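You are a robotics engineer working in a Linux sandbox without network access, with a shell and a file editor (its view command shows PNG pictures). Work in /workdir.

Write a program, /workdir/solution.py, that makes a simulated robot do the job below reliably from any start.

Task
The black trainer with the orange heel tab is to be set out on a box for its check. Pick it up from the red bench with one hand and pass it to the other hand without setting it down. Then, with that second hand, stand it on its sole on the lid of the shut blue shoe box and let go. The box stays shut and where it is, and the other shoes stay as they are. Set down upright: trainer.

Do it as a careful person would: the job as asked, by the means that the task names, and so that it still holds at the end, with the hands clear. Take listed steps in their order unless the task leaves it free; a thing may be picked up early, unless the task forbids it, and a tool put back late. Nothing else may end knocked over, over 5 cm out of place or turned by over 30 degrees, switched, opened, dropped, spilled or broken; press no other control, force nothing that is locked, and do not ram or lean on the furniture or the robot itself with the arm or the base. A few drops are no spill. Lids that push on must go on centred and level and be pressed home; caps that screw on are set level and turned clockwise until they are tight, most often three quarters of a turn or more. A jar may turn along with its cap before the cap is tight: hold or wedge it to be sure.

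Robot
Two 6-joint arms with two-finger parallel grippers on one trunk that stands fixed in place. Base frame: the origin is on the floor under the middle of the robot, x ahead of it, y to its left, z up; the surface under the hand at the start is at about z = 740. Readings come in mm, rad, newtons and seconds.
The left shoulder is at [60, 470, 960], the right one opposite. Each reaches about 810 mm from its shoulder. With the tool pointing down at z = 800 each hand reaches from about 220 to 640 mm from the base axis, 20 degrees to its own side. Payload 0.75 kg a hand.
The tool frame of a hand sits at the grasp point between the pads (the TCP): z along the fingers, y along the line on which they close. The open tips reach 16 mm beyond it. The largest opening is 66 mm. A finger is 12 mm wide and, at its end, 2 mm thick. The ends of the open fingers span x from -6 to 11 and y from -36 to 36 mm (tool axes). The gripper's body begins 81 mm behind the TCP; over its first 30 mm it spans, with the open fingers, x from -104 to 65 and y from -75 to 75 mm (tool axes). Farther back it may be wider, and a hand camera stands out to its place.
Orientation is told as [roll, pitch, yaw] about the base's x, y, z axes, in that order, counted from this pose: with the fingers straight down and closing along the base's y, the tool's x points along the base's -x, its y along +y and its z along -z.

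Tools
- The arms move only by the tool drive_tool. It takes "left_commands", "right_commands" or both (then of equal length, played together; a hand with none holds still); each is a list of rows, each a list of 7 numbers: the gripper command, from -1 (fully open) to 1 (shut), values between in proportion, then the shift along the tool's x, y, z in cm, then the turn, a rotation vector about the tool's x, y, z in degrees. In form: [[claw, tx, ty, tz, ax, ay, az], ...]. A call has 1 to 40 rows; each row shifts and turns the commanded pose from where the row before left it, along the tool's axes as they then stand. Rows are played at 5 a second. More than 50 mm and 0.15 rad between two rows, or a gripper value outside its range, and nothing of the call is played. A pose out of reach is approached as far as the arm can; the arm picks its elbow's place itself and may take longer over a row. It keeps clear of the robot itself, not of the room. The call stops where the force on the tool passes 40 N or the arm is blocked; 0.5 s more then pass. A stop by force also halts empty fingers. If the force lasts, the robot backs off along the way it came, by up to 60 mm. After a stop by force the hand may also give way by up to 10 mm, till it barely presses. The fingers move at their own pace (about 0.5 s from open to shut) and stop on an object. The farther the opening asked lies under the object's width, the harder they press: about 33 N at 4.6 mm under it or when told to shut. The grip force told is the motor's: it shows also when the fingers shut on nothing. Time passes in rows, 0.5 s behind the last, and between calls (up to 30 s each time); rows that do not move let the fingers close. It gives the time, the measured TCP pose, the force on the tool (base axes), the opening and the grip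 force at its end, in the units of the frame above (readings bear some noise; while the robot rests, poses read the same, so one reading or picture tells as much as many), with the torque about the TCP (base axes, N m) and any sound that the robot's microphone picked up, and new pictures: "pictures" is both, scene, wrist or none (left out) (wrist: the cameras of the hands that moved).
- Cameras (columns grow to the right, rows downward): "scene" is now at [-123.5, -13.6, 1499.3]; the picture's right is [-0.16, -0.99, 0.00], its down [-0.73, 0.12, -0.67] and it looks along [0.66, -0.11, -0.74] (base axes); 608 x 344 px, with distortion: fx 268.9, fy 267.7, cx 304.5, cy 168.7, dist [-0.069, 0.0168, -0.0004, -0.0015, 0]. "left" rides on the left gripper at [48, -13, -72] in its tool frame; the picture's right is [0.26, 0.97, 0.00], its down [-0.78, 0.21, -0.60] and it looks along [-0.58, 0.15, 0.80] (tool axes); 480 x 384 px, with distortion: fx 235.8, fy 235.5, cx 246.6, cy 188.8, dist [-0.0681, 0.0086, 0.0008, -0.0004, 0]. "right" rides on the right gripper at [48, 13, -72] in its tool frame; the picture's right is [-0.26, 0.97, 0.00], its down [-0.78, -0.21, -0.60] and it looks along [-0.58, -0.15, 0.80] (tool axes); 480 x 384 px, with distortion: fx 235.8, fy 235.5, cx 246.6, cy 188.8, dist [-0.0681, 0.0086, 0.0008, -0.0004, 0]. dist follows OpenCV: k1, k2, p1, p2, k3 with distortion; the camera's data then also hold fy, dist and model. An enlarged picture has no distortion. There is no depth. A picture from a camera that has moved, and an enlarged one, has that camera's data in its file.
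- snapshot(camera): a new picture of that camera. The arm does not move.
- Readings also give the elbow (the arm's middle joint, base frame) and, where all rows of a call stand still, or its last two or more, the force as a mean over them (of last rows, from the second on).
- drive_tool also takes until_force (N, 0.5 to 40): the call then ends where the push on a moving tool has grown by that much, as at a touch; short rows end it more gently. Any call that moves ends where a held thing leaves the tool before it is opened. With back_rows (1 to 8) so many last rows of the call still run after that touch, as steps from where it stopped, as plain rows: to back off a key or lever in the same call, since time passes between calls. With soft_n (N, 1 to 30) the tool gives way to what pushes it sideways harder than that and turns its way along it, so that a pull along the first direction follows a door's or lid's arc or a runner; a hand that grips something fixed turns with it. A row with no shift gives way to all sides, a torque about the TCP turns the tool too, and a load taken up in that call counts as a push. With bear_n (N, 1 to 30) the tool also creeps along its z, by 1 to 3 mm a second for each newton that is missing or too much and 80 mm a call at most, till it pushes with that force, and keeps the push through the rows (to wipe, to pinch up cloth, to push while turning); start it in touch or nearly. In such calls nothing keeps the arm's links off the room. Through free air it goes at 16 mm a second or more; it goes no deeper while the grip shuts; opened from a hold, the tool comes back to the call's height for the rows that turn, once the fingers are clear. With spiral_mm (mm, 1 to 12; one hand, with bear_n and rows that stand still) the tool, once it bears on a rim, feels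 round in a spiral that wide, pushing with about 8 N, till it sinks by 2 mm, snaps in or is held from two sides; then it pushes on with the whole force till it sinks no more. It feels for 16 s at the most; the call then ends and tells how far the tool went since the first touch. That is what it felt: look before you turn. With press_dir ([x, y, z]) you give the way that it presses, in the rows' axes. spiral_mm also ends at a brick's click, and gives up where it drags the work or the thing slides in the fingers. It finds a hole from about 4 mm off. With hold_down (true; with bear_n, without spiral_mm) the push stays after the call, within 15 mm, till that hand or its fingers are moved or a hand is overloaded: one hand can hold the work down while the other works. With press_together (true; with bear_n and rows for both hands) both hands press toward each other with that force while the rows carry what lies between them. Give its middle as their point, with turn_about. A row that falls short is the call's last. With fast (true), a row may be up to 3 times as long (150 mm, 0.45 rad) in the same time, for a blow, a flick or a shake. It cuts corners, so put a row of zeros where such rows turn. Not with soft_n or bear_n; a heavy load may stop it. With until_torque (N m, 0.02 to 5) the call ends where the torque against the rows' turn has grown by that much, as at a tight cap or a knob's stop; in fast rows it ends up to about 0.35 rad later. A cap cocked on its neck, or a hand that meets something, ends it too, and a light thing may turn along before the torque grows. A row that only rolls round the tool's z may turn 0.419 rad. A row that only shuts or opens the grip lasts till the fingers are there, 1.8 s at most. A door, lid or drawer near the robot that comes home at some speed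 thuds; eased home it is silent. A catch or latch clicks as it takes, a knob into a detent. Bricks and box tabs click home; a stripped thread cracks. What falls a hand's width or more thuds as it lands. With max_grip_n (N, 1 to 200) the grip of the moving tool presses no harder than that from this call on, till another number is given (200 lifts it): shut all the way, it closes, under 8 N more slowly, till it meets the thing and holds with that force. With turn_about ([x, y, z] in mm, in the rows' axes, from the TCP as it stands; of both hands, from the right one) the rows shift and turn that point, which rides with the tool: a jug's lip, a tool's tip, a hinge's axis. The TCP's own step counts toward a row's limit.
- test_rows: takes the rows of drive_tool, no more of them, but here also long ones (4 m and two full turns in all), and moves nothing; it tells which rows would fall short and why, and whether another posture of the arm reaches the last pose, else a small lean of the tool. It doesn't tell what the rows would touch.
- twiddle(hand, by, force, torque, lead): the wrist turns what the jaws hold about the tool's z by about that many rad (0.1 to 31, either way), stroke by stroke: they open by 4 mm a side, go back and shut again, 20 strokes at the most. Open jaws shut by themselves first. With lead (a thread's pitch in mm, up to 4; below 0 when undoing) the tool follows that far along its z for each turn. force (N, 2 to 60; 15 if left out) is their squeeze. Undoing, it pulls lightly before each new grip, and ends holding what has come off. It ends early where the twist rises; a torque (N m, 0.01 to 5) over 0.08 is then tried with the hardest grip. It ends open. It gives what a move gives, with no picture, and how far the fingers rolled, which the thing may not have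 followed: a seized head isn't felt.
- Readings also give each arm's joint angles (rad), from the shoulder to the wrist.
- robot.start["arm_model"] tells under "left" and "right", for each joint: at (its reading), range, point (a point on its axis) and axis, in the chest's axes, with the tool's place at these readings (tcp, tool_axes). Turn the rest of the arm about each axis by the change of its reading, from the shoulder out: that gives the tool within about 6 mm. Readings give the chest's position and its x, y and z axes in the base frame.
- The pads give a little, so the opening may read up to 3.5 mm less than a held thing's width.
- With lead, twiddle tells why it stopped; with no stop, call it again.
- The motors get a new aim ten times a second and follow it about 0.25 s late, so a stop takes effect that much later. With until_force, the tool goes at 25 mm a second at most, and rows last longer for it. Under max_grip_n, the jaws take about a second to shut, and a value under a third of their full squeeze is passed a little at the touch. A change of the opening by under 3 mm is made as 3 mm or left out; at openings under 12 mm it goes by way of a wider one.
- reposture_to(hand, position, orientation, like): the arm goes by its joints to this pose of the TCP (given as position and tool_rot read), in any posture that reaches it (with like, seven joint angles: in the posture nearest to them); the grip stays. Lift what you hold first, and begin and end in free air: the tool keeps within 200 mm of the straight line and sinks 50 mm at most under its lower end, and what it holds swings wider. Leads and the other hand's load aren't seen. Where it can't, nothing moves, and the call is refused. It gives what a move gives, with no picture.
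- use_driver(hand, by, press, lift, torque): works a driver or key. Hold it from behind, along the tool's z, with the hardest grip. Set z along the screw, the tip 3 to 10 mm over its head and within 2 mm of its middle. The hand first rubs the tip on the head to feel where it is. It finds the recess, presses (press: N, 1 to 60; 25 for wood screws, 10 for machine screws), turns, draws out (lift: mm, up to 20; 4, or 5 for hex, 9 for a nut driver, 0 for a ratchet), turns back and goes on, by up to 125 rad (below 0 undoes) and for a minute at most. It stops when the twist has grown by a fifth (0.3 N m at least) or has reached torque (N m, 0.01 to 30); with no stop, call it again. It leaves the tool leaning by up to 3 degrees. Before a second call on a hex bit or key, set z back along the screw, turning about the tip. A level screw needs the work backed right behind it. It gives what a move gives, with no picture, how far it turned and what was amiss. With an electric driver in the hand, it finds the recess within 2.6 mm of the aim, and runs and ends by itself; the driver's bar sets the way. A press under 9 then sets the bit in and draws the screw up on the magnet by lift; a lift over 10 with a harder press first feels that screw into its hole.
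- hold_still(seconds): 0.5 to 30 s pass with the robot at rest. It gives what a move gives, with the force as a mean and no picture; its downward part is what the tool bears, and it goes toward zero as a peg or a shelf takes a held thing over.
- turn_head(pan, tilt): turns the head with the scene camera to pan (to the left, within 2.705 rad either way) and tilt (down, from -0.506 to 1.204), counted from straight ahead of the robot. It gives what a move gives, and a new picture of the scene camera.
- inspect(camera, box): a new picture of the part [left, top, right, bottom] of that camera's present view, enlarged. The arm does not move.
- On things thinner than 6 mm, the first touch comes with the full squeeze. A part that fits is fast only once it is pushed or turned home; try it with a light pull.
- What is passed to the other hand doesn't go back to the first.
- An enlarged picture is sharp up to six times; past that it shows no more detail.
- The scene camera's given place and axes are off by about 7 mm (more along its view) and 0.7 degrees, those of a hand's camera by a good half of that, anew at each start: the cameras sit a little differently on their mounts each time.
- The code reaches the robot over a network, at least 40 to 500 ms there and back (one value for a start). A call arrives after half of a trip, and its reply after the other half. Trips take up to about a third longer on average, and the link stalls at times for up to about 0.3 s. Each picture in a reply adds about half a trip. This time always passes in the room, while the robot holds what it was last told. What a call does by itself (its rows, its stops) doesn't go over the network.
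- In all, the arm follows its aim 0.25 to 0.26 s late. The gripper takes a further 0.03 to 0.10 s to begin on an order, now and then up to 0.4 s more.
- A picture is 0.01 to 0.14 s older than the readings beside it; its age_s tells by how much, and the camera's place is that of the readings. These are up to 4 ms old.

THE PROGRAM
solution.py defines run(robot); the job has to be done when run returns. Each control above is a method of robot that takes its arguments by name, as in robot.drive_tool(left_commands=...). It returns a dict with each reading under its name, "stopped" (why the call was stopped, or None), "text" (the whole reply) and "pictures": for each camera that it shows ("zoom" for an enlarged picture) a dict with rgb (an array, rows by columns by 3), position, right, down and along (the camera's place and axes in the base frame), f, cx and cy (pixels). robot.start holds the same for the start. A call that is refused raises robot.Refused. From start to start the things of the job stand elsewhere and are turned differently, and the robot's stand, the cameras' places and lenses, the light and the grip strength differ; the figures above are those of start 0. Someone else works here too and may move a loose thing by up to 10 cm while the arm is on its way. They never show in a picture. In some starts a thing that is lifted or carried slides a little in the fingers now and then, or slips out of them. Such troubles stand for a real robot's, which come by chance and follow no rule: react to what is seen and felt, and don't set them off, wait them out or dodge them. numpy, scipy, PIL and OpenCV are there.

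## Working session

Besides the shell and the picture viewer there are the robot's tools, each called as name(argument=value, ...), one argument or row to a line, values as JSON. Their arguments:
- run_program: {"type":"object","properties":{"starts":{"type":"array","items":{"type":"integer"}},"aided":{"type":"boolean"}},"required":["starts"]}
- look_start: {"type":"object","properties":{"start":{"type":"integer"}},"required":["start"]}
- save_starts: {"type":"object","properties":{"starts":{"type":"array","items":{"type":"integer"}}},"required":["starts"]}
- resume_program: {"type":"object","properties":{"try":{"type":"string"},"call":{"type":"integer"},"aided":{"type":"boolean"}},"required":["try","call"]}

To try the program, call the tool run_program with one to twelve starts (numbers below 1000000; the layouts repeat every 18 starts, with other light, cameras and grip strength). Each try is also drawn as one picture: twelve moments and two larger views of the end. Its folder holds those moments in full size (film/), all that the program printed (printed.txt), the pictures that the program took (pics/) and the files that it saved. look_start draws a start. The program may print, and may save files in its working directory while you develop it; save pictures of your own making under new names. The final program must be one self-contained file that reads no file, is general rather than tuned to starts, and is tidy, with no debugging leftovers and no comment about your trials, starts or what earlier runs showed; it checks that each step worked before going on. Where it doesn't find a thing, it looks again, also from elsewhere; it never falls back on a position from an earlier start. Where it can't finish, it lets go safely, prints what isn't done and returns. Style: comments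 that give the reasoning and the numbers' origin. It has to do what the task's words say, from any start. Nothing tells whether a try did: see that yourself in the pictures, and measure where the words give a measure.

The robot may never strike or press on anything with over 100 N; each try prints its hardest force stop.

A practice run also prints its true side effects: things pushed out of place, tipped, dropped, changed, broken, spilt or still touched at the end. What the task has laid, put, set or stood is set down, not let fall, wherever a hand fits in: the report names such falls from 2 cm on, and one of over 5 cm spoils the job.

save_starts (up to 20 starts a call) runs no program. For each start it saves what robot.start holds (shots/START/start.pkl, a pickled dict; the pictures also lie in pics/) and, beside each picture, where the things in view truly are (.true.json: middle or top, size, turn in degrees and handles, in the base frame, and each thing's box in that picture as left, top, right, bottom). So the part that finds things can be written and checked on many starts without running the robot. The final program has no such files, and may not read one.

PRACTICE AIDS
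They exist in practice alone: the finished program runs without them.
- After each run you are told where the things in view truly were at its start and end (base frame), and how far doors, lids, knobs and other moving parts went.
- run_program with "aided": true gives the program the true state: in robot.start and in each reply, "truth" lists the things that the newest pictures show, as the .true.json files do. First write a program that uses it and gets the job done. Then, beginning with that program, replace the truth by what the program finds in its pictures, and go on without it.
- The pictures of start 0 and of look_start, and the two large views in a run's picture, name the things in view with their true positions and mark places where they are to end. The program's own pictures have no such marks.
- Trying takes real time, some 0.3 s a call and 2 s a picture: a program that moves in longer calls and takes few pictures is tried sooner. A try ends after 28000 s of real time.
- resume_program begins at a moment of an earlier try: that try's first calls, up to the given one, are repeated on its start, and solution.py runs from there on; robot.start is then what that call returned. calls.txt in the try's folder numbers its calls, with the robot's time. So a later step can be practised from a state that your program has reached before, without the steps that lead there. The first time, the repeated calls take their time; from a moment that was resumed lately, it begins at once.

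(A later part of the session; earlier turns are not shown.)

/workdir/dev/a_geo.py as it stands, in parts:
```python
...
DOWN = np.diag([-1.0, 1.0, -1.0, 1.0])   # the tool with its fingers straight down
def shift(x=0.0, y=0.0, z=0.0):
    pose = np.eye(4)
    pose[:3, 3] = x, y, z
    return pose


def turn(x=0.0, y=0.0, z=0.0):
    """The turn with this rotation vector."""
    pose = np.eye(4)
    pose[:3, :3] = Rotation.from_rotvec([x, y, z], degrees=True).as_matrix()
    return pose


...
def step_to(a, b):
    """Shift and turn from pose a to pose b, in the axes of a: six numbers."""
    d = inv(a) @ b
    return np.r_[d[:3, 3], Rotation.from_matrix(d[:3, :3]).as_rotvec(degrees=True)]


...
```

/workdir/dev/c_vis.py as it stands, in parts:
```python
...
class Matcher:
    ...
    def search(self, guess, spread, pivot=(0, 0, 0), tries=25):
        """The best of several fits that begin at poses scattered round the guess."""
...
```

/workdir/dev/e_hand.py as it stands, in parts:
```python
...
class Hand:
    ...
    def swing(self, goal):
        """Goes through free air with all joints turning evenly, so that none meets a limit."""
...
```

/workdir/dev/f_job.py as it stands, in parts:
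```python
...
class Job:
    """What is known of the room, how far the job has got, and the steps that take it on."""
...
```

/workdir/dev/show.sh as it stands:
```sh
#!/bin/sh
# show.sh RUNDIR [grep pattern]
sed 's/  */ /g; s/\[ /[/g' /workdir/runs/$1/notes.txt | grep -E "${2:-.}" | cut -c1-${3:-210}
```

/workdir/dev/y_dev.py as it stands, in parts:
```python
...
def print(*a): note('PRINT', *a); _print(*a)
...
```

```bash
cd /workdir; dev/show.sh 029_start93 . 330 | grep -vE 'seen|box' | sed -n 5,75p | sed -E 's/short (\[[^]]*\]) \[[^]]*\] \[[^]]*\]/short \1/' | cut -c1-230
```

```text
[11] m003 shoe 174 0.98 [378.4 96.9 748.3] ypr [141. 0.4 -0.3] moved [13.1 -0.7 8.3 -0.3 0.4 1. ] ([371.0, 83.0, 792.0], 143.0, 0, [740.0, 844.0])
[11] m004 shoe 68 0.08 [391.6 82.6 745.6] ypr [-27.6 -0.1 -0. ] moved [6.3 -1.9 5.6 0. -0.1 12.4] ([371.0, 83.0, 792.0], 143.0, 0, [740.0, 844.0])
[19] follow l 20 [-1. -1. -2.8 -0. 0.1 -0.6] short [0.2 0.4 -0.3 -0.2 -0.1 0.8] q [-47.6 33.4 59.5 2.6 71.9 81. ] fw [0. 1. 0. 1. 0. 1.] F [-7.3, 9.5, -2.2]
[19] m006 shoe 103 1.00 [368.1 72.7 748.6] ypr [143.1 1.2 1.6] moved [-6.4 19.2 2.3 1.8 0.9 2.1] 
[23] follow l 10 [-1.1 0.1 -3.7 -0. 0.3 0.1] short [0.2 0.3 0.2 -0.4 -0.5 0.2] q [-50.7 41.2 57.6 2.6 65.1 75.3] fw [0. 1. 0. 0.3 0. 0. ] F [-9.4, 11.2, -0.7]
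[23] m007 shoe 90 0.96 [366.7 71.9 742.9] ypr [143.1 1.8 2. ] moved [1.4 1. -4.5 0.5 0.6 -0. ] 
[23] miss (0, 0, -95) [-1. 3.8 -7.6 0.6 0.7 0.2]
[26] follow l 6 [-4.5 2.7 -2.5 -0.4 0. 0.5] short [0.4 -0.2 0.9 -0.3 -0.3 0.1] q [-50.7 44.6 58.8 2.4 59.7 75.1] fw [0.7 1. 1. 0. 0. 0.6] F [2.4, -4.4, 2.4]
[26] m008 shoe 3 -0.16 [367.4 77.3 739.3] ypr [142.9 2. 2.1] moved [2.9 -4.6 -2.9 0.1 0.1 -0.2] 
[26] PRINT Looking again: the trainer is not where the left hand expects it.
[31] follow l 8 [0.5 -4.5 15.2 1.5 0.4 0.1] short [0. -1.6 0.1 -0. -0. -0. ] q [-51.6 34.9 59.2 2.6 68.7 75. ] fw [0.2 0. 0. 0.5 1. 0.5] F [6.1, -6.6, -2.9]
[36] follow l 20 [2.4 1.4 0.9 0.9 -0.7 0.4] short [-1.3 0.6 -0.7 1.1 0.4 -1.6] q [16.2 -20.4 105.1 0. 95.3 16.2] fw [1. 0. 1. 0. 1. 0.] F [0.4, -1.0, 3.0]
[38] m009 shoe 179 0.98 [445.3 50.9 747.7] ypr [144.6 0.2 -0.3] moved [7.3 0.8 7.7 -0.3 0.3 -5.4] ([438.0, 37.0, 792.0], 146.0, 0, [740.0, 844.0])
[38] m010 shoe 90 0.21 [464.4 33.2 748.3] ypr [-23.2 -0.1 -0.1] moved [18.1 -6.7 8.3 -0.1 -0.1 6.8] ([438.0, 37.0, 792.0], 146.0, 0, [740.0, 844.0])
[38] draw [-54.1 58.9]
[45] follow l 16 [1.6 -1.8 -2. -0. -0.5 -0.4] short [0.3 0.7 -0.9 -0.3 0.6 0.8] q [-50.1 27.2 70. 4.4 68.2 -15.7] fw [0. 1. 0. 1. 0. 0.] F [-10.0, 12.9, -5.7]
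[45] m012 shoe 150 0.94 [432.5 25.8 747.3] ypr [146.6 0.2 1.1] moved [-4.2 25.4 -0.2 1.4 -0. 2. ] 
[49] follow l 11 [0.9 -1.5 1. -0.3 0.3 -0.1] short [0.2 -0.3 0.4 -0.2 -0.4 0.4] q [-51.1 40. 60.1 3.9 65.2 -19. ] fw [0.1 1. 0. 0. 0.2 0. ] F [-1.2, 2.4, -1.5]
[49] m013 shoe 168 0.99 [432.6 26.6 743.9] ypr [146.8 -0.6 0.5] moved [-0.5 -0.3 -3.8 -0.6 -0.8 0.2] 
[49] miss (0, 0, -90) [1.9 -0.7 -2.9 0.4 -0.5 -0. ]
[53] follow l 7 [0.8 -5.7 -2.3 0.4 -0.2 0.1] short [0.5 0.3 -0.2 0.2 0.2 0.3] q [-50.9 47. 57. 4.4 62.2 -19.4] fw [0.9 1. 0. 0.7 0. 0.6] F [-10.8, 12.7, -1.8]
[53] m014 shoe 183 0.91 [431.8 27.8 744.2] ypr [147.4 -1.1 0.8] moved [0.8 -1.2 -0. 0.3 -0.5 0.6] 
[53] miss (0, 0, -40) [0.6 -7.1 -2.1 0.2 -0.7 0.8]
[55] follow l 1 [0.9 -3.3 0.4 -0.1 0.2 0.3] short [0.4 -0.3 0.4 -0.2 -0.4 0.1] q [-50.6 47.2 56.6 3.9 62.8 -19.6] fw [1. 1. 0. 0. 1. 1.] F [-14.1, 15.7, -3.0]
[55] m015 shoe 188 0.89 [431.1 28.1 745.1] ypr [147.7 -1.9 0.6] moved [-0.1 0.3 0.5 -0.3 -0.8 0.3] 
[55] miss (0, 0, -40) [1.8 -2.7 0.7 0.2 -0.6 0.6]
[58] follow l 5 [-3.8 -0.7 -7.5 0. -1. -0.1] short [0.1 0.9 -0.3 -0.3 0.4 0.3] q [-50.5 53.1 52.7 4. 61.7 -19.8] fw [1. 1. 0. 0.4 0. 0.3] F [-0.2, 2.3, 4.0]
[58] m016 shoe 220 0.94 [435.3 26.4 743. ] ypr [147.6 -0.9 1.6] moved [-3.4 -1.8 -1.3 1.1 1. -0.2] 
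[58] miss (0, 0, 0) [-1.3 -2.9 -9.5 -1. 0. 0. ]
[60] instep 55.5
[64] follow l 9 [-14.6 1.2 -12.9 0.9 -2.6 -2. ] short [-0.6 1.2 0.8 0.2 0.9 1.2] q [-50.9 35.7 84.3 5.4 46.5 -22.1] fw [0.1 0. 1. 1. 0. 0. ] F [3.3, 2.7, 6.2]
[68] follow l 8 [7.4 1.5 6.8 0.6 -1.8 -1.8] short [0.1 1.4 -4.4 -0.5 4.9 2.5] q [-51.1 23.3 84.9 4.8 55.6 -23.1] fw [0. 0. 0. 0.2 1. 0.7] F [4.6, -4.2, -0.3]
[73] follow l 16 [26.8 7.4 31. 4.5 1.1 -0.6] short [-7. 2.9 -8.4 3.8 2.8 -6.4] q [16.2 -20.4 105.1 0. 95.3 16.2] fw [1. 0. 1. 0. 1. 1.] F [1.5, -0.9, -5.2]
[74] m017 shoe 174 0.97 [408.8 94.6 748. ] ypr [148.7 0.3 -0.2] moved [6. -4.1 8. -0.2 0.3 -1.3] ([402.0, 81.0, 792.0], 150.0, 0, [740.0, 844.0])
[74] m018 shoe 92 0.21 [426.6 79.2 749.1] ypr [-20. -0.1 -0.1] moved [17. -0.3 9.1 -0.1 -0.2 10. ] ([402.0, 81.0, 792.0], 150.0, 0, [740.0, 844.0])
[82] follow l 20 [-0.8 -5.4 -5.5 -2.5 -0.1 -2. ] short [0.5 3.9 -6.6 -0.8 5.1 2.9] q [-45. 38.2 51.3 4. 74.7 75.8] fw [0. 1. 0. 1. 0. 1.] F [-18.0, 18.7, -6.0]
[82] m020 shoe 93 0.99 [399.2 70.8 749.4] ypr [150.7 1.4 1.8] moved [-3. 19.2 3.9 2. 1.1 2. ] 
[86] follow l 10 [2. -8.7 4.5 -0.5 0.6 -0.6] short [0.3 1.9 -5. -1.1 3.3 1.6] q [-47.7 44.5 51.8 3.8 65.7 70.4] fw [0. 1. 0. 0. 0. 0.] F [-5.0, 4.9, 1.2]
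[86] m021 shoe 70 1.00 [397.2 69.7 744.2] ypr [151.3 2.2 2.2] moved [2.1 0.3 -3.4 0.3 0.8 0.5] 
[86] miss (0, 0, -95) [1.9 -3.8 2. -1.6 0.2 -0. ]
[89] follow l 5 [-2.8 -8.3 5.6 -0.4 0.2 -0.3] short [0.6 1.2 -3.8 -0.7 2.9 1.5] q [-47.9 48.3 51.8 4.1 62. 69.3] fw [0.8 1. 0. 0. 0.5 1. ] F [-5.7, 5.1, 2.5]
[89] m022 shoe 66 1.00 [397.3 70.6 740.9] ypr [151.1 2.8 2.5] moved [1. -0.8 -1.8 0.3 0.6 -0.2] 
[89] miss (-2, 0, -60) [-4.1 -5.8 4.2 -0.8 0.2 -0.5]
[91] follow l 2 [-1.3 -6.4 5.8 -0.5 0.2 -0.2] short [0.4 0.8 -3.1 -0.7 2.6 1. ] q [-47.7 48. 52.6 3.9 61.7 69.5] fw [1. 1. 0. 0. 1. 1.] F [-12.2, 13.1, 0.0]
[91] m023 shoe 70 1.00 [397.6 71. 740.9] ypr [151.1 3.1 2.5] moved [0.3 -0.5 0.7 0.1 0.3 -0. ] 
[91] miss (-2, 0, -60) [-2. -6. 6.5 -0.2 0.3 -0.2]
[94] follow l 2 [-0.7 -6.5 8.4 -0.1 0. -0.1] short [0.2 0.3 -2.5 -0.3 2.3 0.6] q [-47.7 47.5 53.6 4. 60.9 69.5] fw [1. 1. 0. 0. 1. 1.] F [-2.1, 2.4, 0.2]
[94] m024 shoe 77 1.00 [397.5 71.4 741.9] ypr [151. 3.4 2.6] moved [0.5 -0.1 1.7 0.1 0.3 -0.1] 
[94] miss (-2, 0, -60) [-0.9 -6. 10.2 0.2 0.1 -0.2]
[96] follow l 2 [0.4 -9.9 15.7 0.5 0.2 0.3] short [0.2 -0.4 -2.6 -0.3 2.5 0.3] q [-47.7 46.9 54.6 4. 60.3 69.5] fw [1. 0. 0. 0. 1. 1.] F [14.1, -16.2, -0.6]
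[96] m025 shoe 85 1.00 [397.1 71. 741.6] ypr [151.4 3.7 3. ] moved [0.4 -0.5 0.3 0.3 0.3 0.3] 
[96] miss (-2, 0, -60) [-0.3 -9.4 16. 0.7 0.5 0.7]
[98] follow l 3 [1.1 -13.9 20.8 1.1 0.3 0.1] short [0.2 -0.9 -2.9 -0.2 2.6 0.4] q [-47.6 46.3 55.6 3.8 59.4 69.3] fw [1. 0. 0. 0. 1. 0.5] F [11.9, -13.6, -3.9]
[98] m026 shoe 89 1.00 [396.5 70.7 741.8] ypr [151.8 3.6 3.5] moved [0.4 -0.7 0.1 0.5 -0.1 0.4] 
[98] miss (-2, 0, -60) [0.1 -13.7 21. 1.1 0.7 0.7]
[98] PRINT Looking again: the left hand does not come to its place on the trainer.
[102] follow l 8 [4.3 -10. 14.8 0.4 -0.1 -0.4] short [-0.3 0.4 -4.1 0.2 3.3 0.2] q [-48.4 36.2 61.8 3.9 64.5 68.9] fw [0. 0. 0.8 0.4 1. 0.5] F [14.6, -16.2, 0.4]
[108] follow l 19 [17.4 9. 24.1 4.2 0.5 0.9] short [-6.3 1.5 -6. 3.6 2.3 -7.1] q [16.2 -20.4 105.1 0. 95.3 16.2] fw [1. 0. 1. 0. 1. 0.] F [7.3, 2.0, 2.6]
[109] m027 shoe 169 0.94 [408.6 98.4 747.9] ypr [151.3 0.3 -0.3] moved [4.1 -0.3 7.9 -0.3 0.3 1.3] ([402.0, 85.0, 792.0], 153.0, 0, [740.0, 844.0])
[109] m028 shoe 87 0.23 [428.7 83.6 747.9] ypr [-18.4 -0.1 -0.1] moved [20.7 -2.4 7.9 -0.1 -0.1 11.6] ([402.0, 85.0, 792.0], 153.0, 0, [740.0, 844.0])
[116] follow l 18 [-0.9 10.5 4. 0.4 -0.2 -2.2] short [0.4 2.6 -6. -0.6 3.6 3. ] q [-48.4 38.5 51.2 5.6 73. -110.3] fw [0. 1. 0. 1. 0. 0.] F [-14.3, 15.4, -3.7]
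[116] m030 shoe 168 0.90 [402. 70.6 741.7] ypr [153.2 1.6 -0. ] moved [-6.4 23.1 -3.2 0.2 1.3 1.9] 
[120] follow l 9 [0.9 8. 4.3 0.6 -0. -0.5] short [0.4 1.7 -4.5 -0.6 3.2 1.5] q [-48.2 45.6 51.2 6.6 65.8 -113.1] fw [0.9 1. 0. 0.7 0. 0.8] F [-7.1, 7.0, 1.5]
[120] m031 shoe 95 0.95 [400.2 72. 739.8] ypr [154.1 2. -0.1] moved [2.6 -2.2 -0.9 -0.1 0.4 0.9] 
[120] miss (0, 0, -95) [2.5 4.1 4.3 2. 1.1 0.3]
[123] follow l 4 [1.9 6.4 4.3 0.6 -0.2 -0.2] short [0.5 1.1 -3.3 -0.8 2.6 1.3] q [-47.8 49.2 51. 7.1 63.2 -114. ] fw [1. 1. 0. 0.5 1. 1. ] F [-7.8, 10.1, 2.0]
[123] m032 shoe 106 0.94 [399.2 73.2 742.2] ypr [154.3 2.2 -0. ] moved [1.5 -1.4 3. 0.1 0.2 0.3] 
[123] miss (-2, 0, -60) [3.4 5.2 7.6 1.3 0.1 0.1]
[126] follow l 2 [-0.7 8.3 8.5 0.1 -0. 0.1] short [0.2 0.9 -3.8 -0.3 2.9 0.5] q [-47.7 49.1 50.5 7.1 64.5 -114.2] fw [1. 1. 0. 0. 1. 1.] F [-10.4, 12.7, -0.2]
[126] m033 shoe 114 1.00 [399.6 73.2 741.3] ypr [154.5 2.7 -0. ] moved [0.1 -0.5 0. 0. 0.4 0.2] 
[126] miss (-2, 0, -60) [-0.3 7.7 8.5 -0.4 -0. 0.3]
```

```bash
cd /workdir; sed -n 28,45p runs/029_start93/calls.txt | cut -c1-300; grep -n "follow" runs/029_start93/notes.txt | sed 's/  */ /g; s/\[ /[/g' | cut -c1-75 | tail -52; cat dev/notes.txt | head -60
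```

```text
28 58.4 s snapshot
29 60.3 s drive_tool
30 63.5 s drive_tool
31 65.2 s drive_tool
32 68.2 s drive_tool
33 73.0 s drive_tool
34 74.3 s turn_head
35 74.9 s inspect
36 75.8 s inspect
37 81.5 s drive_tool
38 81.9 s snapshot
39 85.5 s drive_tool
40 85.9 s snapshot
41 88.6 s drive_tool
42 88.9 s snapshot
43 91.0 s drive_tool
44 91.3 s snapshot
45 93.5 s drive_tool
47:[73] follow l 16 [26.8 7.4 31. 4.5 1.1 -0.6] short [-7. 2.9 -8.4 3.8 2.8
51:[82] follow l 20 [-0.8 -5.4 -5.5 -2.5 -0.1 -2. ] short [0.5 3.9 -6.6 -0.
54:[86] follow l 10 [2. -8.7 4.5 -0.5 0.6 -0.6] short [0.3 1.9 -5. -1.1 3.3
58:[89] follow l 5 [-2.8 -8.3 5.6 -0.4 0.2 -0.3] short [0.6 1.2 -3.8 -0.7 2
62:[91] follow l 2 [-1.3 -6.4 5.8 -0.5 0.2 -0.2] short [0.4 0.8 -3.1 -0.7 2
66:[94] follow l 2 [-0.7 -6.5 8.4 -0.1 0. -0.1] short [0.2 0.3 -2.5 -0.3 2.
70:[96] follow l 2 [0.4 -9.9 15.7 0.5 0.2 0.3] short [0.2 -0.4 -2.6 -0.3 2.
74:[98] follow l 3 [1.1 -13.9 20.8 1.1 0.3 0.1] short [0.2 -0.9 -2.9 -0.2 2
79:[102] follow l 8 [4.3 -10. 14.8 0.4 -0.1 -0.4] short [-0.3 0.4 -4.1 0.2 
80:[108] follow l 19 [17.4 9. 24.1 4.2 0.5 0.9] short [-6.3 1.5 -6. 3.6 2.3
84:[116] follow l 18 [-0.9 10.5 4. 0.4 -0.2 -2.2] short [0.4 2.6 -6. -0.6 3
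87:[120] follow l 9 [0.9 8. 4.3 0.6 -0. -0.5] short [0.4 1.7 -4.5 -0.6 3.2 
91:[123] follow l 4 [1.9 6.4 4.3 0.6 -0.2 -0.2] short [0.5 1.1 -3.3 -0.8 2.
95:[126] follow l 2 [-0.7 8.3 8.5 0.1 -0. 0.1] short [0.2 0.9 -3.8 -0.3 2.9
99:[128] follow l 2 [0. 10. 13. -0.2 -0.2 -0.1] short [0.3 0.3 -3.5 -0.4 2.
103:[131] follow l 2 [-1.7 13. 18.2 -1.1 -0.4 -0.3] short [0.1 -0.4 -3.1 -0
107:[133] follow l 3 [-3.6 16.2 25.4 -1.6 -0.6 -0.5] short [-0.1 -1.2 -3.1 
112:[137] follow l 8 [-2.8 10. 15.7 -0.5 -0.2 -0.8] short [-0.1 0.2 -3.7 -0
113:[142] follow l 18 [16.7 8.4 23.2 4. 0.4 0.2] short [-6.1 1.6 -5.8 3.6 2
117:[150] follow l 18 [-1.1 10.3 2.8 0.4 0. -1.8] short [0.3 2.7 -5.9 -0.4 
120:[154] follow l 9 [2.2 8. 4.2 0.3 0.4 -1.3] short [0.4 1.5 -4.1 0. 2.9 1
124:[157] follow l 4 [2.1 6.8 5.6 0.3 0.1 -0.9] short [0.4 0.9 -3.3 -0.4 2.
128:[160] follow l 2 [-0.6 11.7 17.6 -0.5 -0.3 -0.2] short [0.2 -0.2 -3.6 -
132:[162] follow l 3 [-1. 15.5 24.4 -1.3 -0.6 -0.1] short [0.2 -1.1 -3.1 -0
136:[165] follow l 4 [-0.5 12.9 20. -1.1 -0.1 0.1] short [0.1 -0.9 -2.6 0.1
140:[168] follow l 3 [-4.8 10.4 15.8 -0.9 -0.2 -0. ] short [-0.3 -0.3 -2.9 
145:[172] follow l 8 [-3.5 8.6 11. -0.4 -0.3 -0. ] short [-0.1 0.5 -3.3 -0.
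146:[177] follow l 17 [16.8 8. 20.7 3.9 0.1 0.9] short [-6. 1.8 -5.5 3.5 2.
150:[185] follow l 19 [0.2 -12.7 6.1 -0.2 -0.4 -2. ] short [0.2 2.9 -7. 0.2
153:[189] follow l 9 [2.7 -6.8 4.5 -0.5 -0.1 -0.4] short [0. 1.7 -4.5 -0.2 
157:[192] follow l 5 [1.2 -5.9 4.2 0. -0.4 -0.5] short [-0. 1. -3. 0.3 2.2 
161:[195] follow l 4 [-18.8 -7.3 -5.5 -0.8 -1.7 -0.6] short [1.7 1.5 -2.3 0
165:[198] follow l 3 [-18.6 -5.7 -3.5 -0.9 -2. -0.6] short [1.5 1.1 -1.8 1.
169:[200] follow l 3 [7.4 0.4 3.9 -1.2 -0. -0.2] short [-0.6 0.9 -2.8 -0.5 
173:[203] follow l 1 [10.3 -2.1 6.1 -0.7 0.6 -0.1] short [-0.6 0.8 -3. -1. 
177:[206] follow l 4 [-2.8 -2.6 0.3 -1. -0.3 0.3] short [0.4 1. -2.4 -0.4 2
182:[215] follow l 4 [10.5 -20. 31.6 2.1 0.8 0.1] short [-0.5 -1.6 -3.7 0. 
186:[221] follow l 23 [8.6 4.5 19.5 1.3 0.2 1.1] short [-0.8 0.4 -4.7 1.3 3
192:[224] follow l 2 [10. 4.8 18.8 1.2 0.3 -0.1] short [-0.8 -0. -4.1 1.3 3
197:[232] follow r 21 [2.1 1.3 -3.2 0.1 0.5 -0.1] short [-0.3 0.6 -0.6 0.8 
200:[235] follow r 8 [0.6 0.6 0.3 0.5 0.4 -0.5] short [-0.2 0.1 -0.4 1.2 0.
204:[238] follow r 6 [1.6 0.1 -0.5 0.3 0.4 -0.3] short [-0.1 0.2 -0.4 0.8 -
209:[244] follow r 4 [-2.1 -0.1 -0.9 -0. 0.2 -0.6] short [-0.3 -0.2 0.5 0.2
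214:[251] follow l 8 [14.4 1.9 17.9 1.1 0.1 -0.7] short [-0.8 2. -6.7 1.1 3
215:[254] follow l 10 [17.1 10.9 26.6 3.4 1.6 -1. ] short [-5.9 0.9 -5.9 2.
227:[258] follow r 9 [-2.5 6.3 2.8 -1.1 0.2 0.1] short [-0.1 -0.9 0.5 -1. 0
228:[261] follow r 8 [2.2 0.1 0.2 -0.6 0. -0. ] short [0.3 0.4 -0.2 -0.5 0.
231:[264] follow r 9 [-3.4 -3.3 -3.2 0.5 -0.9 0.7] short [-0.2 0.5 0.1 0.5 
237:[267] follow r 1 [1.7 2. 1.7 -0.2 0.5 0.1] short [0.1 -0.3 -0.1 -0.1 -0
240:[273] follow r 9 [2.4 -0.6 1.1 -0.1 0.4 0.5] short [0.3 0. -0. -0.2 -0.
242:[276] follow r 8 [2.4 0.6 -0.3 0.2 0.4 -0. ] short [-0.2 0.1 -0.3 0.2 -
243:[281] follow r 16 [-0.9 1.1 0. -1.5 -0.9 -0.8] short [1.1 0.2 -0.2 -1.7
[0] PRINT 0 [ 512. -150.] [424. 211.] 105 heel [454.5  91.3] dist 547 lean 0 R 686
[0] PRINT 1 [460. -24.] [542. 379.] 149 heel [647.1 314.1] dist 608 lean 0 R 980
[0] PRINT 2 [410. -97.] [485. 216.] -64 heel [432.2 327.7] dist 398 lean 0 R 880
[0] PRINT 3 [ 511. -200.] [371.  83.] 143 heel [468.7   7.5] dist 617 lean 0 R 629
[0] PRINT 4 [410. -82.] [414. 309.] -102 heel [441.1 429.5] dist 383 lean 0 R 977
[0] PRINT 5 [460. -12.] [362. 286.] -44 heel [274.2 372.9] dist 235 lean 0 R 870
[0] PRINT 6 [510. -61.] [395. 296.] -39 heel [300.  374.9] dist 258 lean 0 R 878
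[0] PRINT 7 [ 403. -150.] [345. 154.] 110 heel [385.8  37.4] dist 541 lean 0 R 603
[0] PRINT 8 [460. -35.] [396. 370.] -155 heel [508.6 420.8] dist 451 lean 0 R 997
[0] PRINT 9 [410. -69.] [451. 269.] -46 heel [366.3 358.9] dist 326 lean 0 R 884
[0] PRINT 10 [ 460. -289.] [392. 139.] 169 heel [512.9 114. ] dist 576 lean 0 R 739
[0] PRINT 11 [ 510. -333.] [390. -12.] -86 heel [382.9 111.3] dist 483 lean 0 R 665
[0] PRINT 12 [ 460. -229.] [357. 158.] 24 heel [243.6 109.1] dist 405 lean 0 R 608
[0] PRINT 13 [ 420. -200.] [468. 113.] 97 heel [481.6  -9.8] dist 639 lean 0 R 624
[0] PRINT 14 [460. -42.] [421. 278.] 165 heel [539.9 244.6] dist 530 lean 0 R 861
[0] PRINT 15 [460. -92.] [371. 234.] -166 heel [491.2 262.4] dist 478 lean 0 R 850
[0] PRINT 16 [ 440. -150.] [527. 217.] -45 heel [440.7 305.4] dist 415 lean 0 R 864
[0] PRINT 17 [460. -75.] [381. 280.] -140 heel [476.6 358.2] dist 431 lean 0 R 927
[0] PRINT [305.8 300.  199.7] [[-175.  175.]
 [-104.   70.]
 [   2.  178.]
 [-175.  175.]
 [-105.  126.]
 [-175.  175.]]
[0] PRINT 0 [ 512. -150.] 105 0:150/-140/n10 0:150/-140/n10 0:150/-140/n10 0:150/-140/n10 0:150/-140/n10 0:150/-140/n10 0:150/-140/n10 0:150/-140/n10 0:150/-140/n10 0.2
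[0] PRINT 1 [460. -24.] 149 0:136/-140/n7 0:156/-140/n7 0:136/-140/n7 0:136/-140/n7 0:136/-140/n7 0:136/-140/n7 0:136/-140/n7 0:136/-140/n7 0:136/-140/n7 0.1
[0] PRINT 2 [410. -97.] -64 0:183/-140/n21 0:183/-140/n21 0:163/-140/n21 0:143/-140/n21 0:143/-140/n21 0:163/-140/n21 0:223/-125/n22 0:223/-125/n22 0:223/-125/n22 0.3
[0] PRINT 3 [ 511. -200.] 143 0:140/-140/n8 0:140/-140/n8 0:140/-140/n8 0:140/-140/n8 0:140/-140/n8 0:140/-140/n8 0:80/-140/n8 0:60/-140/n8 0:120/-140/n8 0.1
[0] PRINT 4 [410. -82.] -102 0:178/-140/n24 1:138/-140/n5 1:138/-140/n5 1:138/-140/n5 0:138/-140/n24 0:138/-140/n24 0:158/-140/n24 0:178/-140/n24 1:138/-140/n5 0.3
[0] PRINT 5 [460. -12.] -44 0:148/-140/n20 0:148/-140/n20 0:148/-140/n20 0:148/-140/n20 0:148/-140/n20 0:148/-140/n20 0:148/-140/n20 0:148/-140/n20 0:148/-140/n20 0.1
[0] PRINT 6 [510. -61.] -39 0:139/-140/n20 0:139/-140/n20 0:139/-140/n20 0:139/-140/n20 0:139/-140/n20 0:139/-140/n20 0:139/-140/n20 0:159/-140/n20 0:159/-140/n20 0.2
[0] PRINT 7 [ 403. -150.] 110 0:150/-140/n10 0:150/-140/n10 0:150/-140/n10 0:150/-140/n10 0:150/-140/n10 0:150/-140/n10 0:150/-140/n10 0:150/-140/n10 0:150/-140/n10 0.3
[0] PRINT 8 [460. -35.] -155 0:145/-140/n5 0:145/-140/n5 0:145/-140/n5 0:145/-140/n5 0:145/-140/n5 0:145/-140/n5 0:145/-140/n5 0:145/-140/n5 0:145/-140/n5 0.1
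[0] PRINT 9 [410. -69.] -46 0:151/-140/n20 0:151/-140/n20 0:131/-140/n20 0:131/-140/n20 0:131/-140/n20 0:131/-140/n20 0:171/-140/n20 0:191/-140/n20 0:191/-140/n20 0.3
[0] PRINT 10 [ 460. -289.] 169 0:151/-140/n6 0:151/-140/n6 0:151/-140/n6 0:151/-140/n6 0:151/-140/n6 0:151/-140/n6 0:151/-140/n6 0:91/-140/n6 0:131/-140/n6 0.3
[0] PRINT 11 [ 510. -333.] -86 1:147/-140/n6 1:147/-140/n6 0:187/-140/n23 0:167/-140/n23 0:187/-140/n23 1:147/-140/n6 1:127/-140/n6 1:87/-140/n6 1:107/-140/n6 0.8
[0] PRINT 12 [ 460. -229.] 24 0:151/-140/n13 0:151/-140/n13 0:151/-140/n13 0:151/-140/n13 1:131/-140/n16 1:131/-140/n16 0:151/-140/n13 0:151/-140/n13 0:151/-140/n13 0.4
[0] PRINT 13 [ 420. -200.] 97 0:140/-140/n11 0:140/-140/n11 0:140/-140/n11 0:140/-140/n11 0:140/-140/n11 0:140/-140/n11 0:180/-140/n11 NONE(4)(4) 0:220/-125/n12 0.2
[0] PRINT 14 [460. -42.] 165 0:138/-140/n6 0:138/-140/n6 0:138/-140/n6 0:138/-140/n6 0:138/-140/n6 0:138/-140/n6 0:138/-140/n6 0:138/-140/n6 0:138/-140/n6 0.2
[0] PRINT 15 [460. -92.] -166 0:128/-140/n5 0:128/-140/n5 0:128/-140/n5 0:128/-140/n5 0:128/-140/n5 0:128/-140/n5 0:128/-140/n5 0:128/-140/n5 0:128/-140/n5 0.1
[0] PRINT 16 [ 440. -150.] -45 0:190/-140/n20 0:190/-140/n20 0:170/-140/n20 0:150/-140/n20 0:150/-140/n20 0:170/-140/n20 1:150/-140/n9 1:150/-140/n9 1:150/-140/n9 0.7
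[0] PRINT 17 [460. -75.] -140 1:145/-140/n5 0:145/-140/n5 0:145/-140/n5 1:145/-140/n5 1:145/-140/n5 1:145/-140/n5 1:145/-140/n5 1:145/-140/n5 0:145/-140/n5 0.2
[0] PRINT 0 105 . . . . . . 270:(-36,35)l32 . . 0.3
[0] PRINT 1 149 0:(-49,9)l28 45:(-124,-66)l24 90:(-24,-44)l31 . . . 270:(-46,18)l30 315:(-106,31)l19 360:(-138,22)l17 0.2
[0] PRINT 2 -64 . . . . . . . 315:(-42,27)l10 360:(-45,22)l10 0.6
[0] PRINT 3 143 . . . . . 225:(27,42)l30 270:(-4,80)l18 315:(-51,61)l13 360:(-36,34)l22 0.3
[0] PRINT 4 -102 . . . . . . . . 360:(-47,17)l32 0.5
[0] PRINT 5 -44 . . . . . . . . . 0.2
[0] PRINT 6 -39 . . . . . . . . . 0.3
[0] PRINT 7 110 . . . . . 225:(41,69)l24 270:(-8,110)l25 315:(-54,59)l29 . 0.2
[0] PRINT 8 -155 . . . . . . . . . 0.1
[0] PRINT 9 -46 . . . . . . . . . 0.4
[0] PRINT 10 169 . . . . . . . 315:(-35,35)l21 . 0.2
[0] PRINT 11 -86 . . . . . . 270:(-25,43)l-13 315:(-29,40)l-13 . 0.7
[0] PRINT 12 24 . . . . . . . . . 0.2
[0] PRINT 13 97 . . . . . 225:(-50,63)l27 270:(-73,82)l9 315:(-82,73)l9 360:(-65,46)l9 0.4
[0] PRINT 14 165 . . . . . . . . 360:(-46,19)l28 0.2
[0] PRINT 15 -166 . . . . . . . . . 0.2
[0] PRINT 16 -45 . . . . . . . . 360:(-46,20)l10 1.0
[0] PRINT 17 -140 . . . . . . . . . 0.2
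```

```bash
cd /workdir; cat > solution.py <<'P'
def run(robot):
    print(repr(robot.start.get("stopped"))); print(robot.start["text"]); print([k for k in robot.start])
    r = robot.test_rows(left_commands=[[0,0,0,0,0,0,0]])
    print(r["text"], [k for k in r])
P
```

```text
(no output)
```

resume_program(
  try="029_start93",
  call=30,
  aided=true,
)

```text
start 93: the program ran to its end; ended at 64 s after 1 calls; force stops 0; side effects: shoe orange l is still touched; picture: runs/030_start93/film.png
truly, at the start (base frame, mm): orange-tabbed trainer middle [371.0, 83.0, 792.0], turned 143.0 degrees; box lid middle [511.0, -200.0, 842.0], turned 0.0 degrees; shoe box middle [511.0, -200.0, 798.0], turned 0.0 degrees
truly, at the end (base frame, mm): orange-tabbed trainer middle [402.0, 81.0, 792.0], turned 150.0 degrees; box lid middle [511.0, -200.0, 842.0], turned 0.0 degrees; shoe box middle [511.0, -200.0, 798.0], turned 0.0 degrees; gym shoe middle [471.0, 398.0, 790.0], turned 0.0 degrees; mesh trainer middle [842.0, 108.0, 842.0], turned 1.0 degrees; mesh trainer middle [838.0, 221.0, 841.0], turned 1.0 degrees; trail shoe middle [840.0, 118.0, 1017.0], turned -1.0 degrees
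None
time: 63.5
left_position: [414.9, 62.5, 840.9]
left_tool_rot: [-0.037, -0.292, -0.522]
left_force: [1.7, 2.4, 5.2]
left_moment: [-0.82, -0.12, 0.13]
left_width: 34.4
left_grasp_force: 25.2
left_joint angles: [0.878, 0.602, 0.0, 1.459, -0.091, 0.796, 0.405]
left_elbow: [200.0, 301.0, 1173.0]
right_position: [300.6, -539.6, 1087.0]
right_tool_rot: [0.017, 0.007, 0.002]
right_force: [3.1, -0.7, 0.0]
right_moment: [-0.02, 0.0, 0.02]
right_width: 66.0
right_grasp_force: 0.1
right_joint angles: [-0.293, -0.347, 0.0, 1.838, 0.014, 1.665, -0.295]
right_elbow: [16.1, -457.0, 1261.9]
left joints allow a turn about the tool's z of: [3.316, -2.618]
chest position: [0.1, 0.0, 960.0]
chest axes: [[1.0, 0.0, 0.0], [0.0, 1.0, 0.0001], [0.0, -0.0001, 1.0]]
head pan, tilt: [0.002, 0.902]
['stopped', 'text', 'time', 'left_position', 'left_tool_rot', 'left_force', 'left_moment', 'left_width', 'left_grasp_force', 'left_joint angles', 'left_elbow', 'right_position', 'right_tool_rot', 'right_force', 'right_moment', 'right_width', 'right_grasp_force', 'right_joint angles', 'right_elbow', "left joints allow a turn about the tool's z of", 'chest position', 'chest axes', 'head pan, tilt', 'truth', 'pictures', 'arm_model']
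every row is in reach ['stopped', 'text', 'every row is in reach', 'truth', 'pictures']
```

resume_program(
  try="029_start93",
  call=31,
  aided=true,
)

```text
start 93: the program ran to its end; ended at 66 s after 1 calls; force stops 0; side effects: none; picture: runs/031_start93/film.png
truly, at the start (base frame, mm): orange-tabbed trainer middle [371.0, 83.0, 792.0], turned 143.0 degrees; box lid middle [511.0, -200.0, 842.0], turned 0.0 degrees; shoe box middle [511.0, -200.0, 798.0], turned 0.0 degrees
truly, at the end (base frame, mm): orange-tabbed trainer middle [402.0, 81.0, 792.0], turned 150.0 degrees; box lid middle [511.0, -200.0, 842.0], turned 0.0 degrees; shoe box middle [511.0, -200.0, 798.0], turned 0.0 degrees; gym shoe middle [471.0, 398.0, 790.0], turned 0.0 degrees; mesh trainer middle [842.0, 108.0, 842.0], turned 1.0 degrees; mesh trainer middle [838.0, 221.0, 841.0], turned 1.0 degrees; trail shoe middle [840.0, 118.0, 1017.0], turned -1.0 degrees
None
time: 65.2
left_position: [415.0, 62.8, 841.2]
left_tool_rot: [-0.037, -0.292, -0.52]
left_force: [-5.0, 5.9, -1.5]
left_mean force: [-3.44, 4.73, -1.35]
left_moment: [-0.35, -0.19, -0.04]
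left_width: 66.0
left_grasp_force: 0.0
left_joint angles: [0.878, 0.602, 0.0, 1.459, -0.094, 0.798, 0.408]
left_elbow: [200.2, 301.0, 1173.0]
left hand out of reach, approached as far as the arm can: row 1 (row 1: the arm can't take that pose from this posture; short by 0.0 mm and 0.052 rad)
right_position: [300.3, -539.5, 1087.0]
right_tool_rot: [0.018, 0.007, 0.002]
right_force: [2.4, -0.4, 0.8]
right_mean force: [2.6, -0.58, 0.08]
right_moment: [-0.04, -0.02, 0.01]
right_width: 66.0
right_grasp_force: 0.0
right_joint angles: [-0.293, -0.349, 0.0, 1.838, 0.014, 1.665, -0.295]
right_elbow: [16.0, -456.9, 1262.0]
left joints allow a turn about the tool's z of: [3.491, -2.618]
chest position: [0.1, 0.1, 960.0]
chest axes: [[1.0, 0.0, 0.0], [0.0, 1.0, 0.0], [0.0, 0.0, 1.0]]
head pan, tilt: [0.002, 0.902]
['stopped', 'text', 'time', 'left_position', 'left_tool_rot', 'left_force', 'left_mean force', 'left_moment', 'left_width', 'left_grasp_force', 'left_joint angles', 'left_elbow', 'left hand out of reach, approached as far as the arm can', 'right_position', 'right_tool_rot', 'right_force', 'right_mean force', 'right_moment', 'right_width', 'right_grasp_force', 'right_joint angles', 'right_elbow', "left joints allow a turn about the tool's z of", 'chest position', 'chest axes', 'head pan, tilt', 'truth', 'pictures', 'arm_model']
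every row is in reach ['stopped', 'text', 'every row is in reach', 'truth', 'pictures']
```

```bash
cd /workdir; python - <<'P'
import glob,re,numpy as np
num=lambda s:[float(x) for x in re.findall(r'-?\d+\.?\d*',s)]
n=0
for f in sorted(glob.glob('runs/0[12]*/notes.txt')):
    for l in open(f):
        if 'follow' in l and ' q ' in l and re.search(r'q \[ *-?16\.\d +-20\.\d',l):
            m=num(l.split('[')[2]); n+=1
            if np.linalg.norm(m[:3])>10 or np.linalg.norm(m[3:6])>2.2: print(f,l[:22],m)
print(n)
P
cd dev; cat a_geo.py b_shapes.py c_vis.py d_find.py e_hand.py f_job.py x_log.py > ../solution.py; cat >> ../solution.py <<'P'
def note(*a): pass
def extra(r): return [l for l in r['text'].split('\n') if not l.startswith(('left_', 'right_', 'chest', 'head'))]
def run(robot):
    job = Job(robot); h = job.hands[0]
    A = shift(400, 100, 1000) @ turn(z=-40) @ DOWN
    def tour(tag):
        for goal in (h.rest, A):
            h.leads[:] = 0; h.swing(goal); print(tag, step_to(goal, h.pose))
    job.hands[1].swing(job.hands[1].rest)
    tour('plain')
    for k in range(2):
        r = robot.drive_tool(left_commands=[[-1, 1, 0, 0, 3, 0, 2]]); job.readings.update(r)
        before = h.pose
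        goal = before if k == 0 else A
        r = robot.reposture_to(hand='left', position=goal[:3, 3].tolist(), orientation=Rotation.from_matrix((goal @ DOWN)[:3, :3]).as_euler('xyz').tolist(), like=job.readings['left_joint angles'])
        print('dt', r['time'] - job.readings['time'], extra(r), r['stopped']); job.readings.update(r)
        print('moved', step_to(before, h.pose), 'off goal', step_to(goal, h.pose))
        h.aim = goal
        tour('resynced')
    # out of reach wording
    r = robot.drive_tool(left_commands=[[-1, -4, 0, 0, 0, 0, 0]] * 6); print(extra(r), r['stopped'])
    r = robot.drive_tool(left_commands=[[-1, -4, 0, 0, 0, 0, 0]] + [[-1, 4, 0, 0, 0, 0, 0]] * 3); print(extra(r), r['stopped'])
P
```

```text
runs/029_start93/notes.txt [73]      follow l 16  [26.8, 7.4, 31.0, 4.5, 1.1, -0.6]
runs/029_start93/notes.txt [108]      follow l 19 [17.4, 9.0, 24.1, 4.2, 0.5, 0.9]
runs/029_start93/notes.txt [142]      follow l 18 [16.7, 8.4, 23.2, 4.0, 0.4, 0.2]
runs/029_start93/notes.txt [177]      follow l 17 [16.8, 8.0, 20.7, 3.9, 0.1, 0.9]
runs/029_start93/notes.txt [254]      follow l 10 [17.1, 10.9, 26.6, 3.4, 1.6, -1.0]
226
```

run_program(
  starts=[93],
  aided=true,
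)

```text
start 93: the program ran to its end; ended at 38 s after 13 calls; force stops 0; side effects: none; picture: runs/032_start93/film.png
truly, at the start (base frame, mm): orange-tabbed trainer middle [371.0, 83.0, 792.0], turned 143.0 degrees; box lid middle [511.0, -200.0, 842.0], turned 0.0 degrees; shoe box middle [511.0, -200.0, 798.0], turned 0.0 degrees
truly, at the end (base frame, mm): orange-tabbed trainer middle [371.0, 83.0, 792.0], turned 143.0 degrees; box lid middle [511.0, -200.0, 842.0], turned 0.0 degrees; shoe box middle [511.0, -200.0, 798.0], turned 0.0 degrees; trail shoe middle [840.0, 118.0, 1017.0], turned -1.0 degrees; gym shoe middle [471.0, 398.0, 790.0], turned 0.0 degrees; trail shoe middle [838.0, 231.0, 1017.0], turned 1.0 degrees; green-striped trainer middle [831.0, 119.0, 1186.0], turned -1.0 degrees; mesh trainer middle [842.0, 108.0, 842.0], turned 1.0 degrees; shoe rack middle [859.0, 0.0, 1090.0], turned -90.0 degrees; mesh trainer middle [838.0, 221.0, 841.0], turned 1.0 degrees; green-striped trainer middle [831.0, 232.0, 1187.0], turned 0.0 degrees
plain [-1.9  1.2  6.2  1.4  1.2 -0. ]
plain [-0.   2.5 -2.2  0.6 -0.1 -0.3]
dt 1.0999999999999996 ['time: 15.1'] None
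moved [ 0.7  0.8  4.3  0.   0.5 -0. ] off goal [ 0.7  0.8  4.3  0.   0.5 -0. ]
resynced [-5.  -0.3  4.8  0.5  1.1 -0. ]
resynced [ 3.6  0.2  5.2  0.   1.1 -0.3]
dt 1.0999999999999979 ['time: 26.2'] None
moved [ -7.1   1.8 -17.1  -2.1  -2.3  -1.6] off goal [ 2.3  0.8  7.   0.1  0.6 -0. ]
resynced [-5.3  2.1  7.4  0.4  1.2  0.1]
resynced [ 4.2  2.8  5.2 -0.1  1.1 -0.2]
['time: 36.5', 'left hand out of reach, approached as far as the arm can: row 2 (row 2: the arm is stretched; short by 25.0 mm and 0.0 rad)', "left joints allow a turn about the tool's z of: [3.142, -2.793]"] None
['time: 37.6', 'left hand out of reach, approached as far as the arm can: row 1 (row 1: the arm is stretched; short by 41.0 mm and 0.0 rad)', "left joints allow a turn about the tool's z of: [3.142, -2.793]"] None
```

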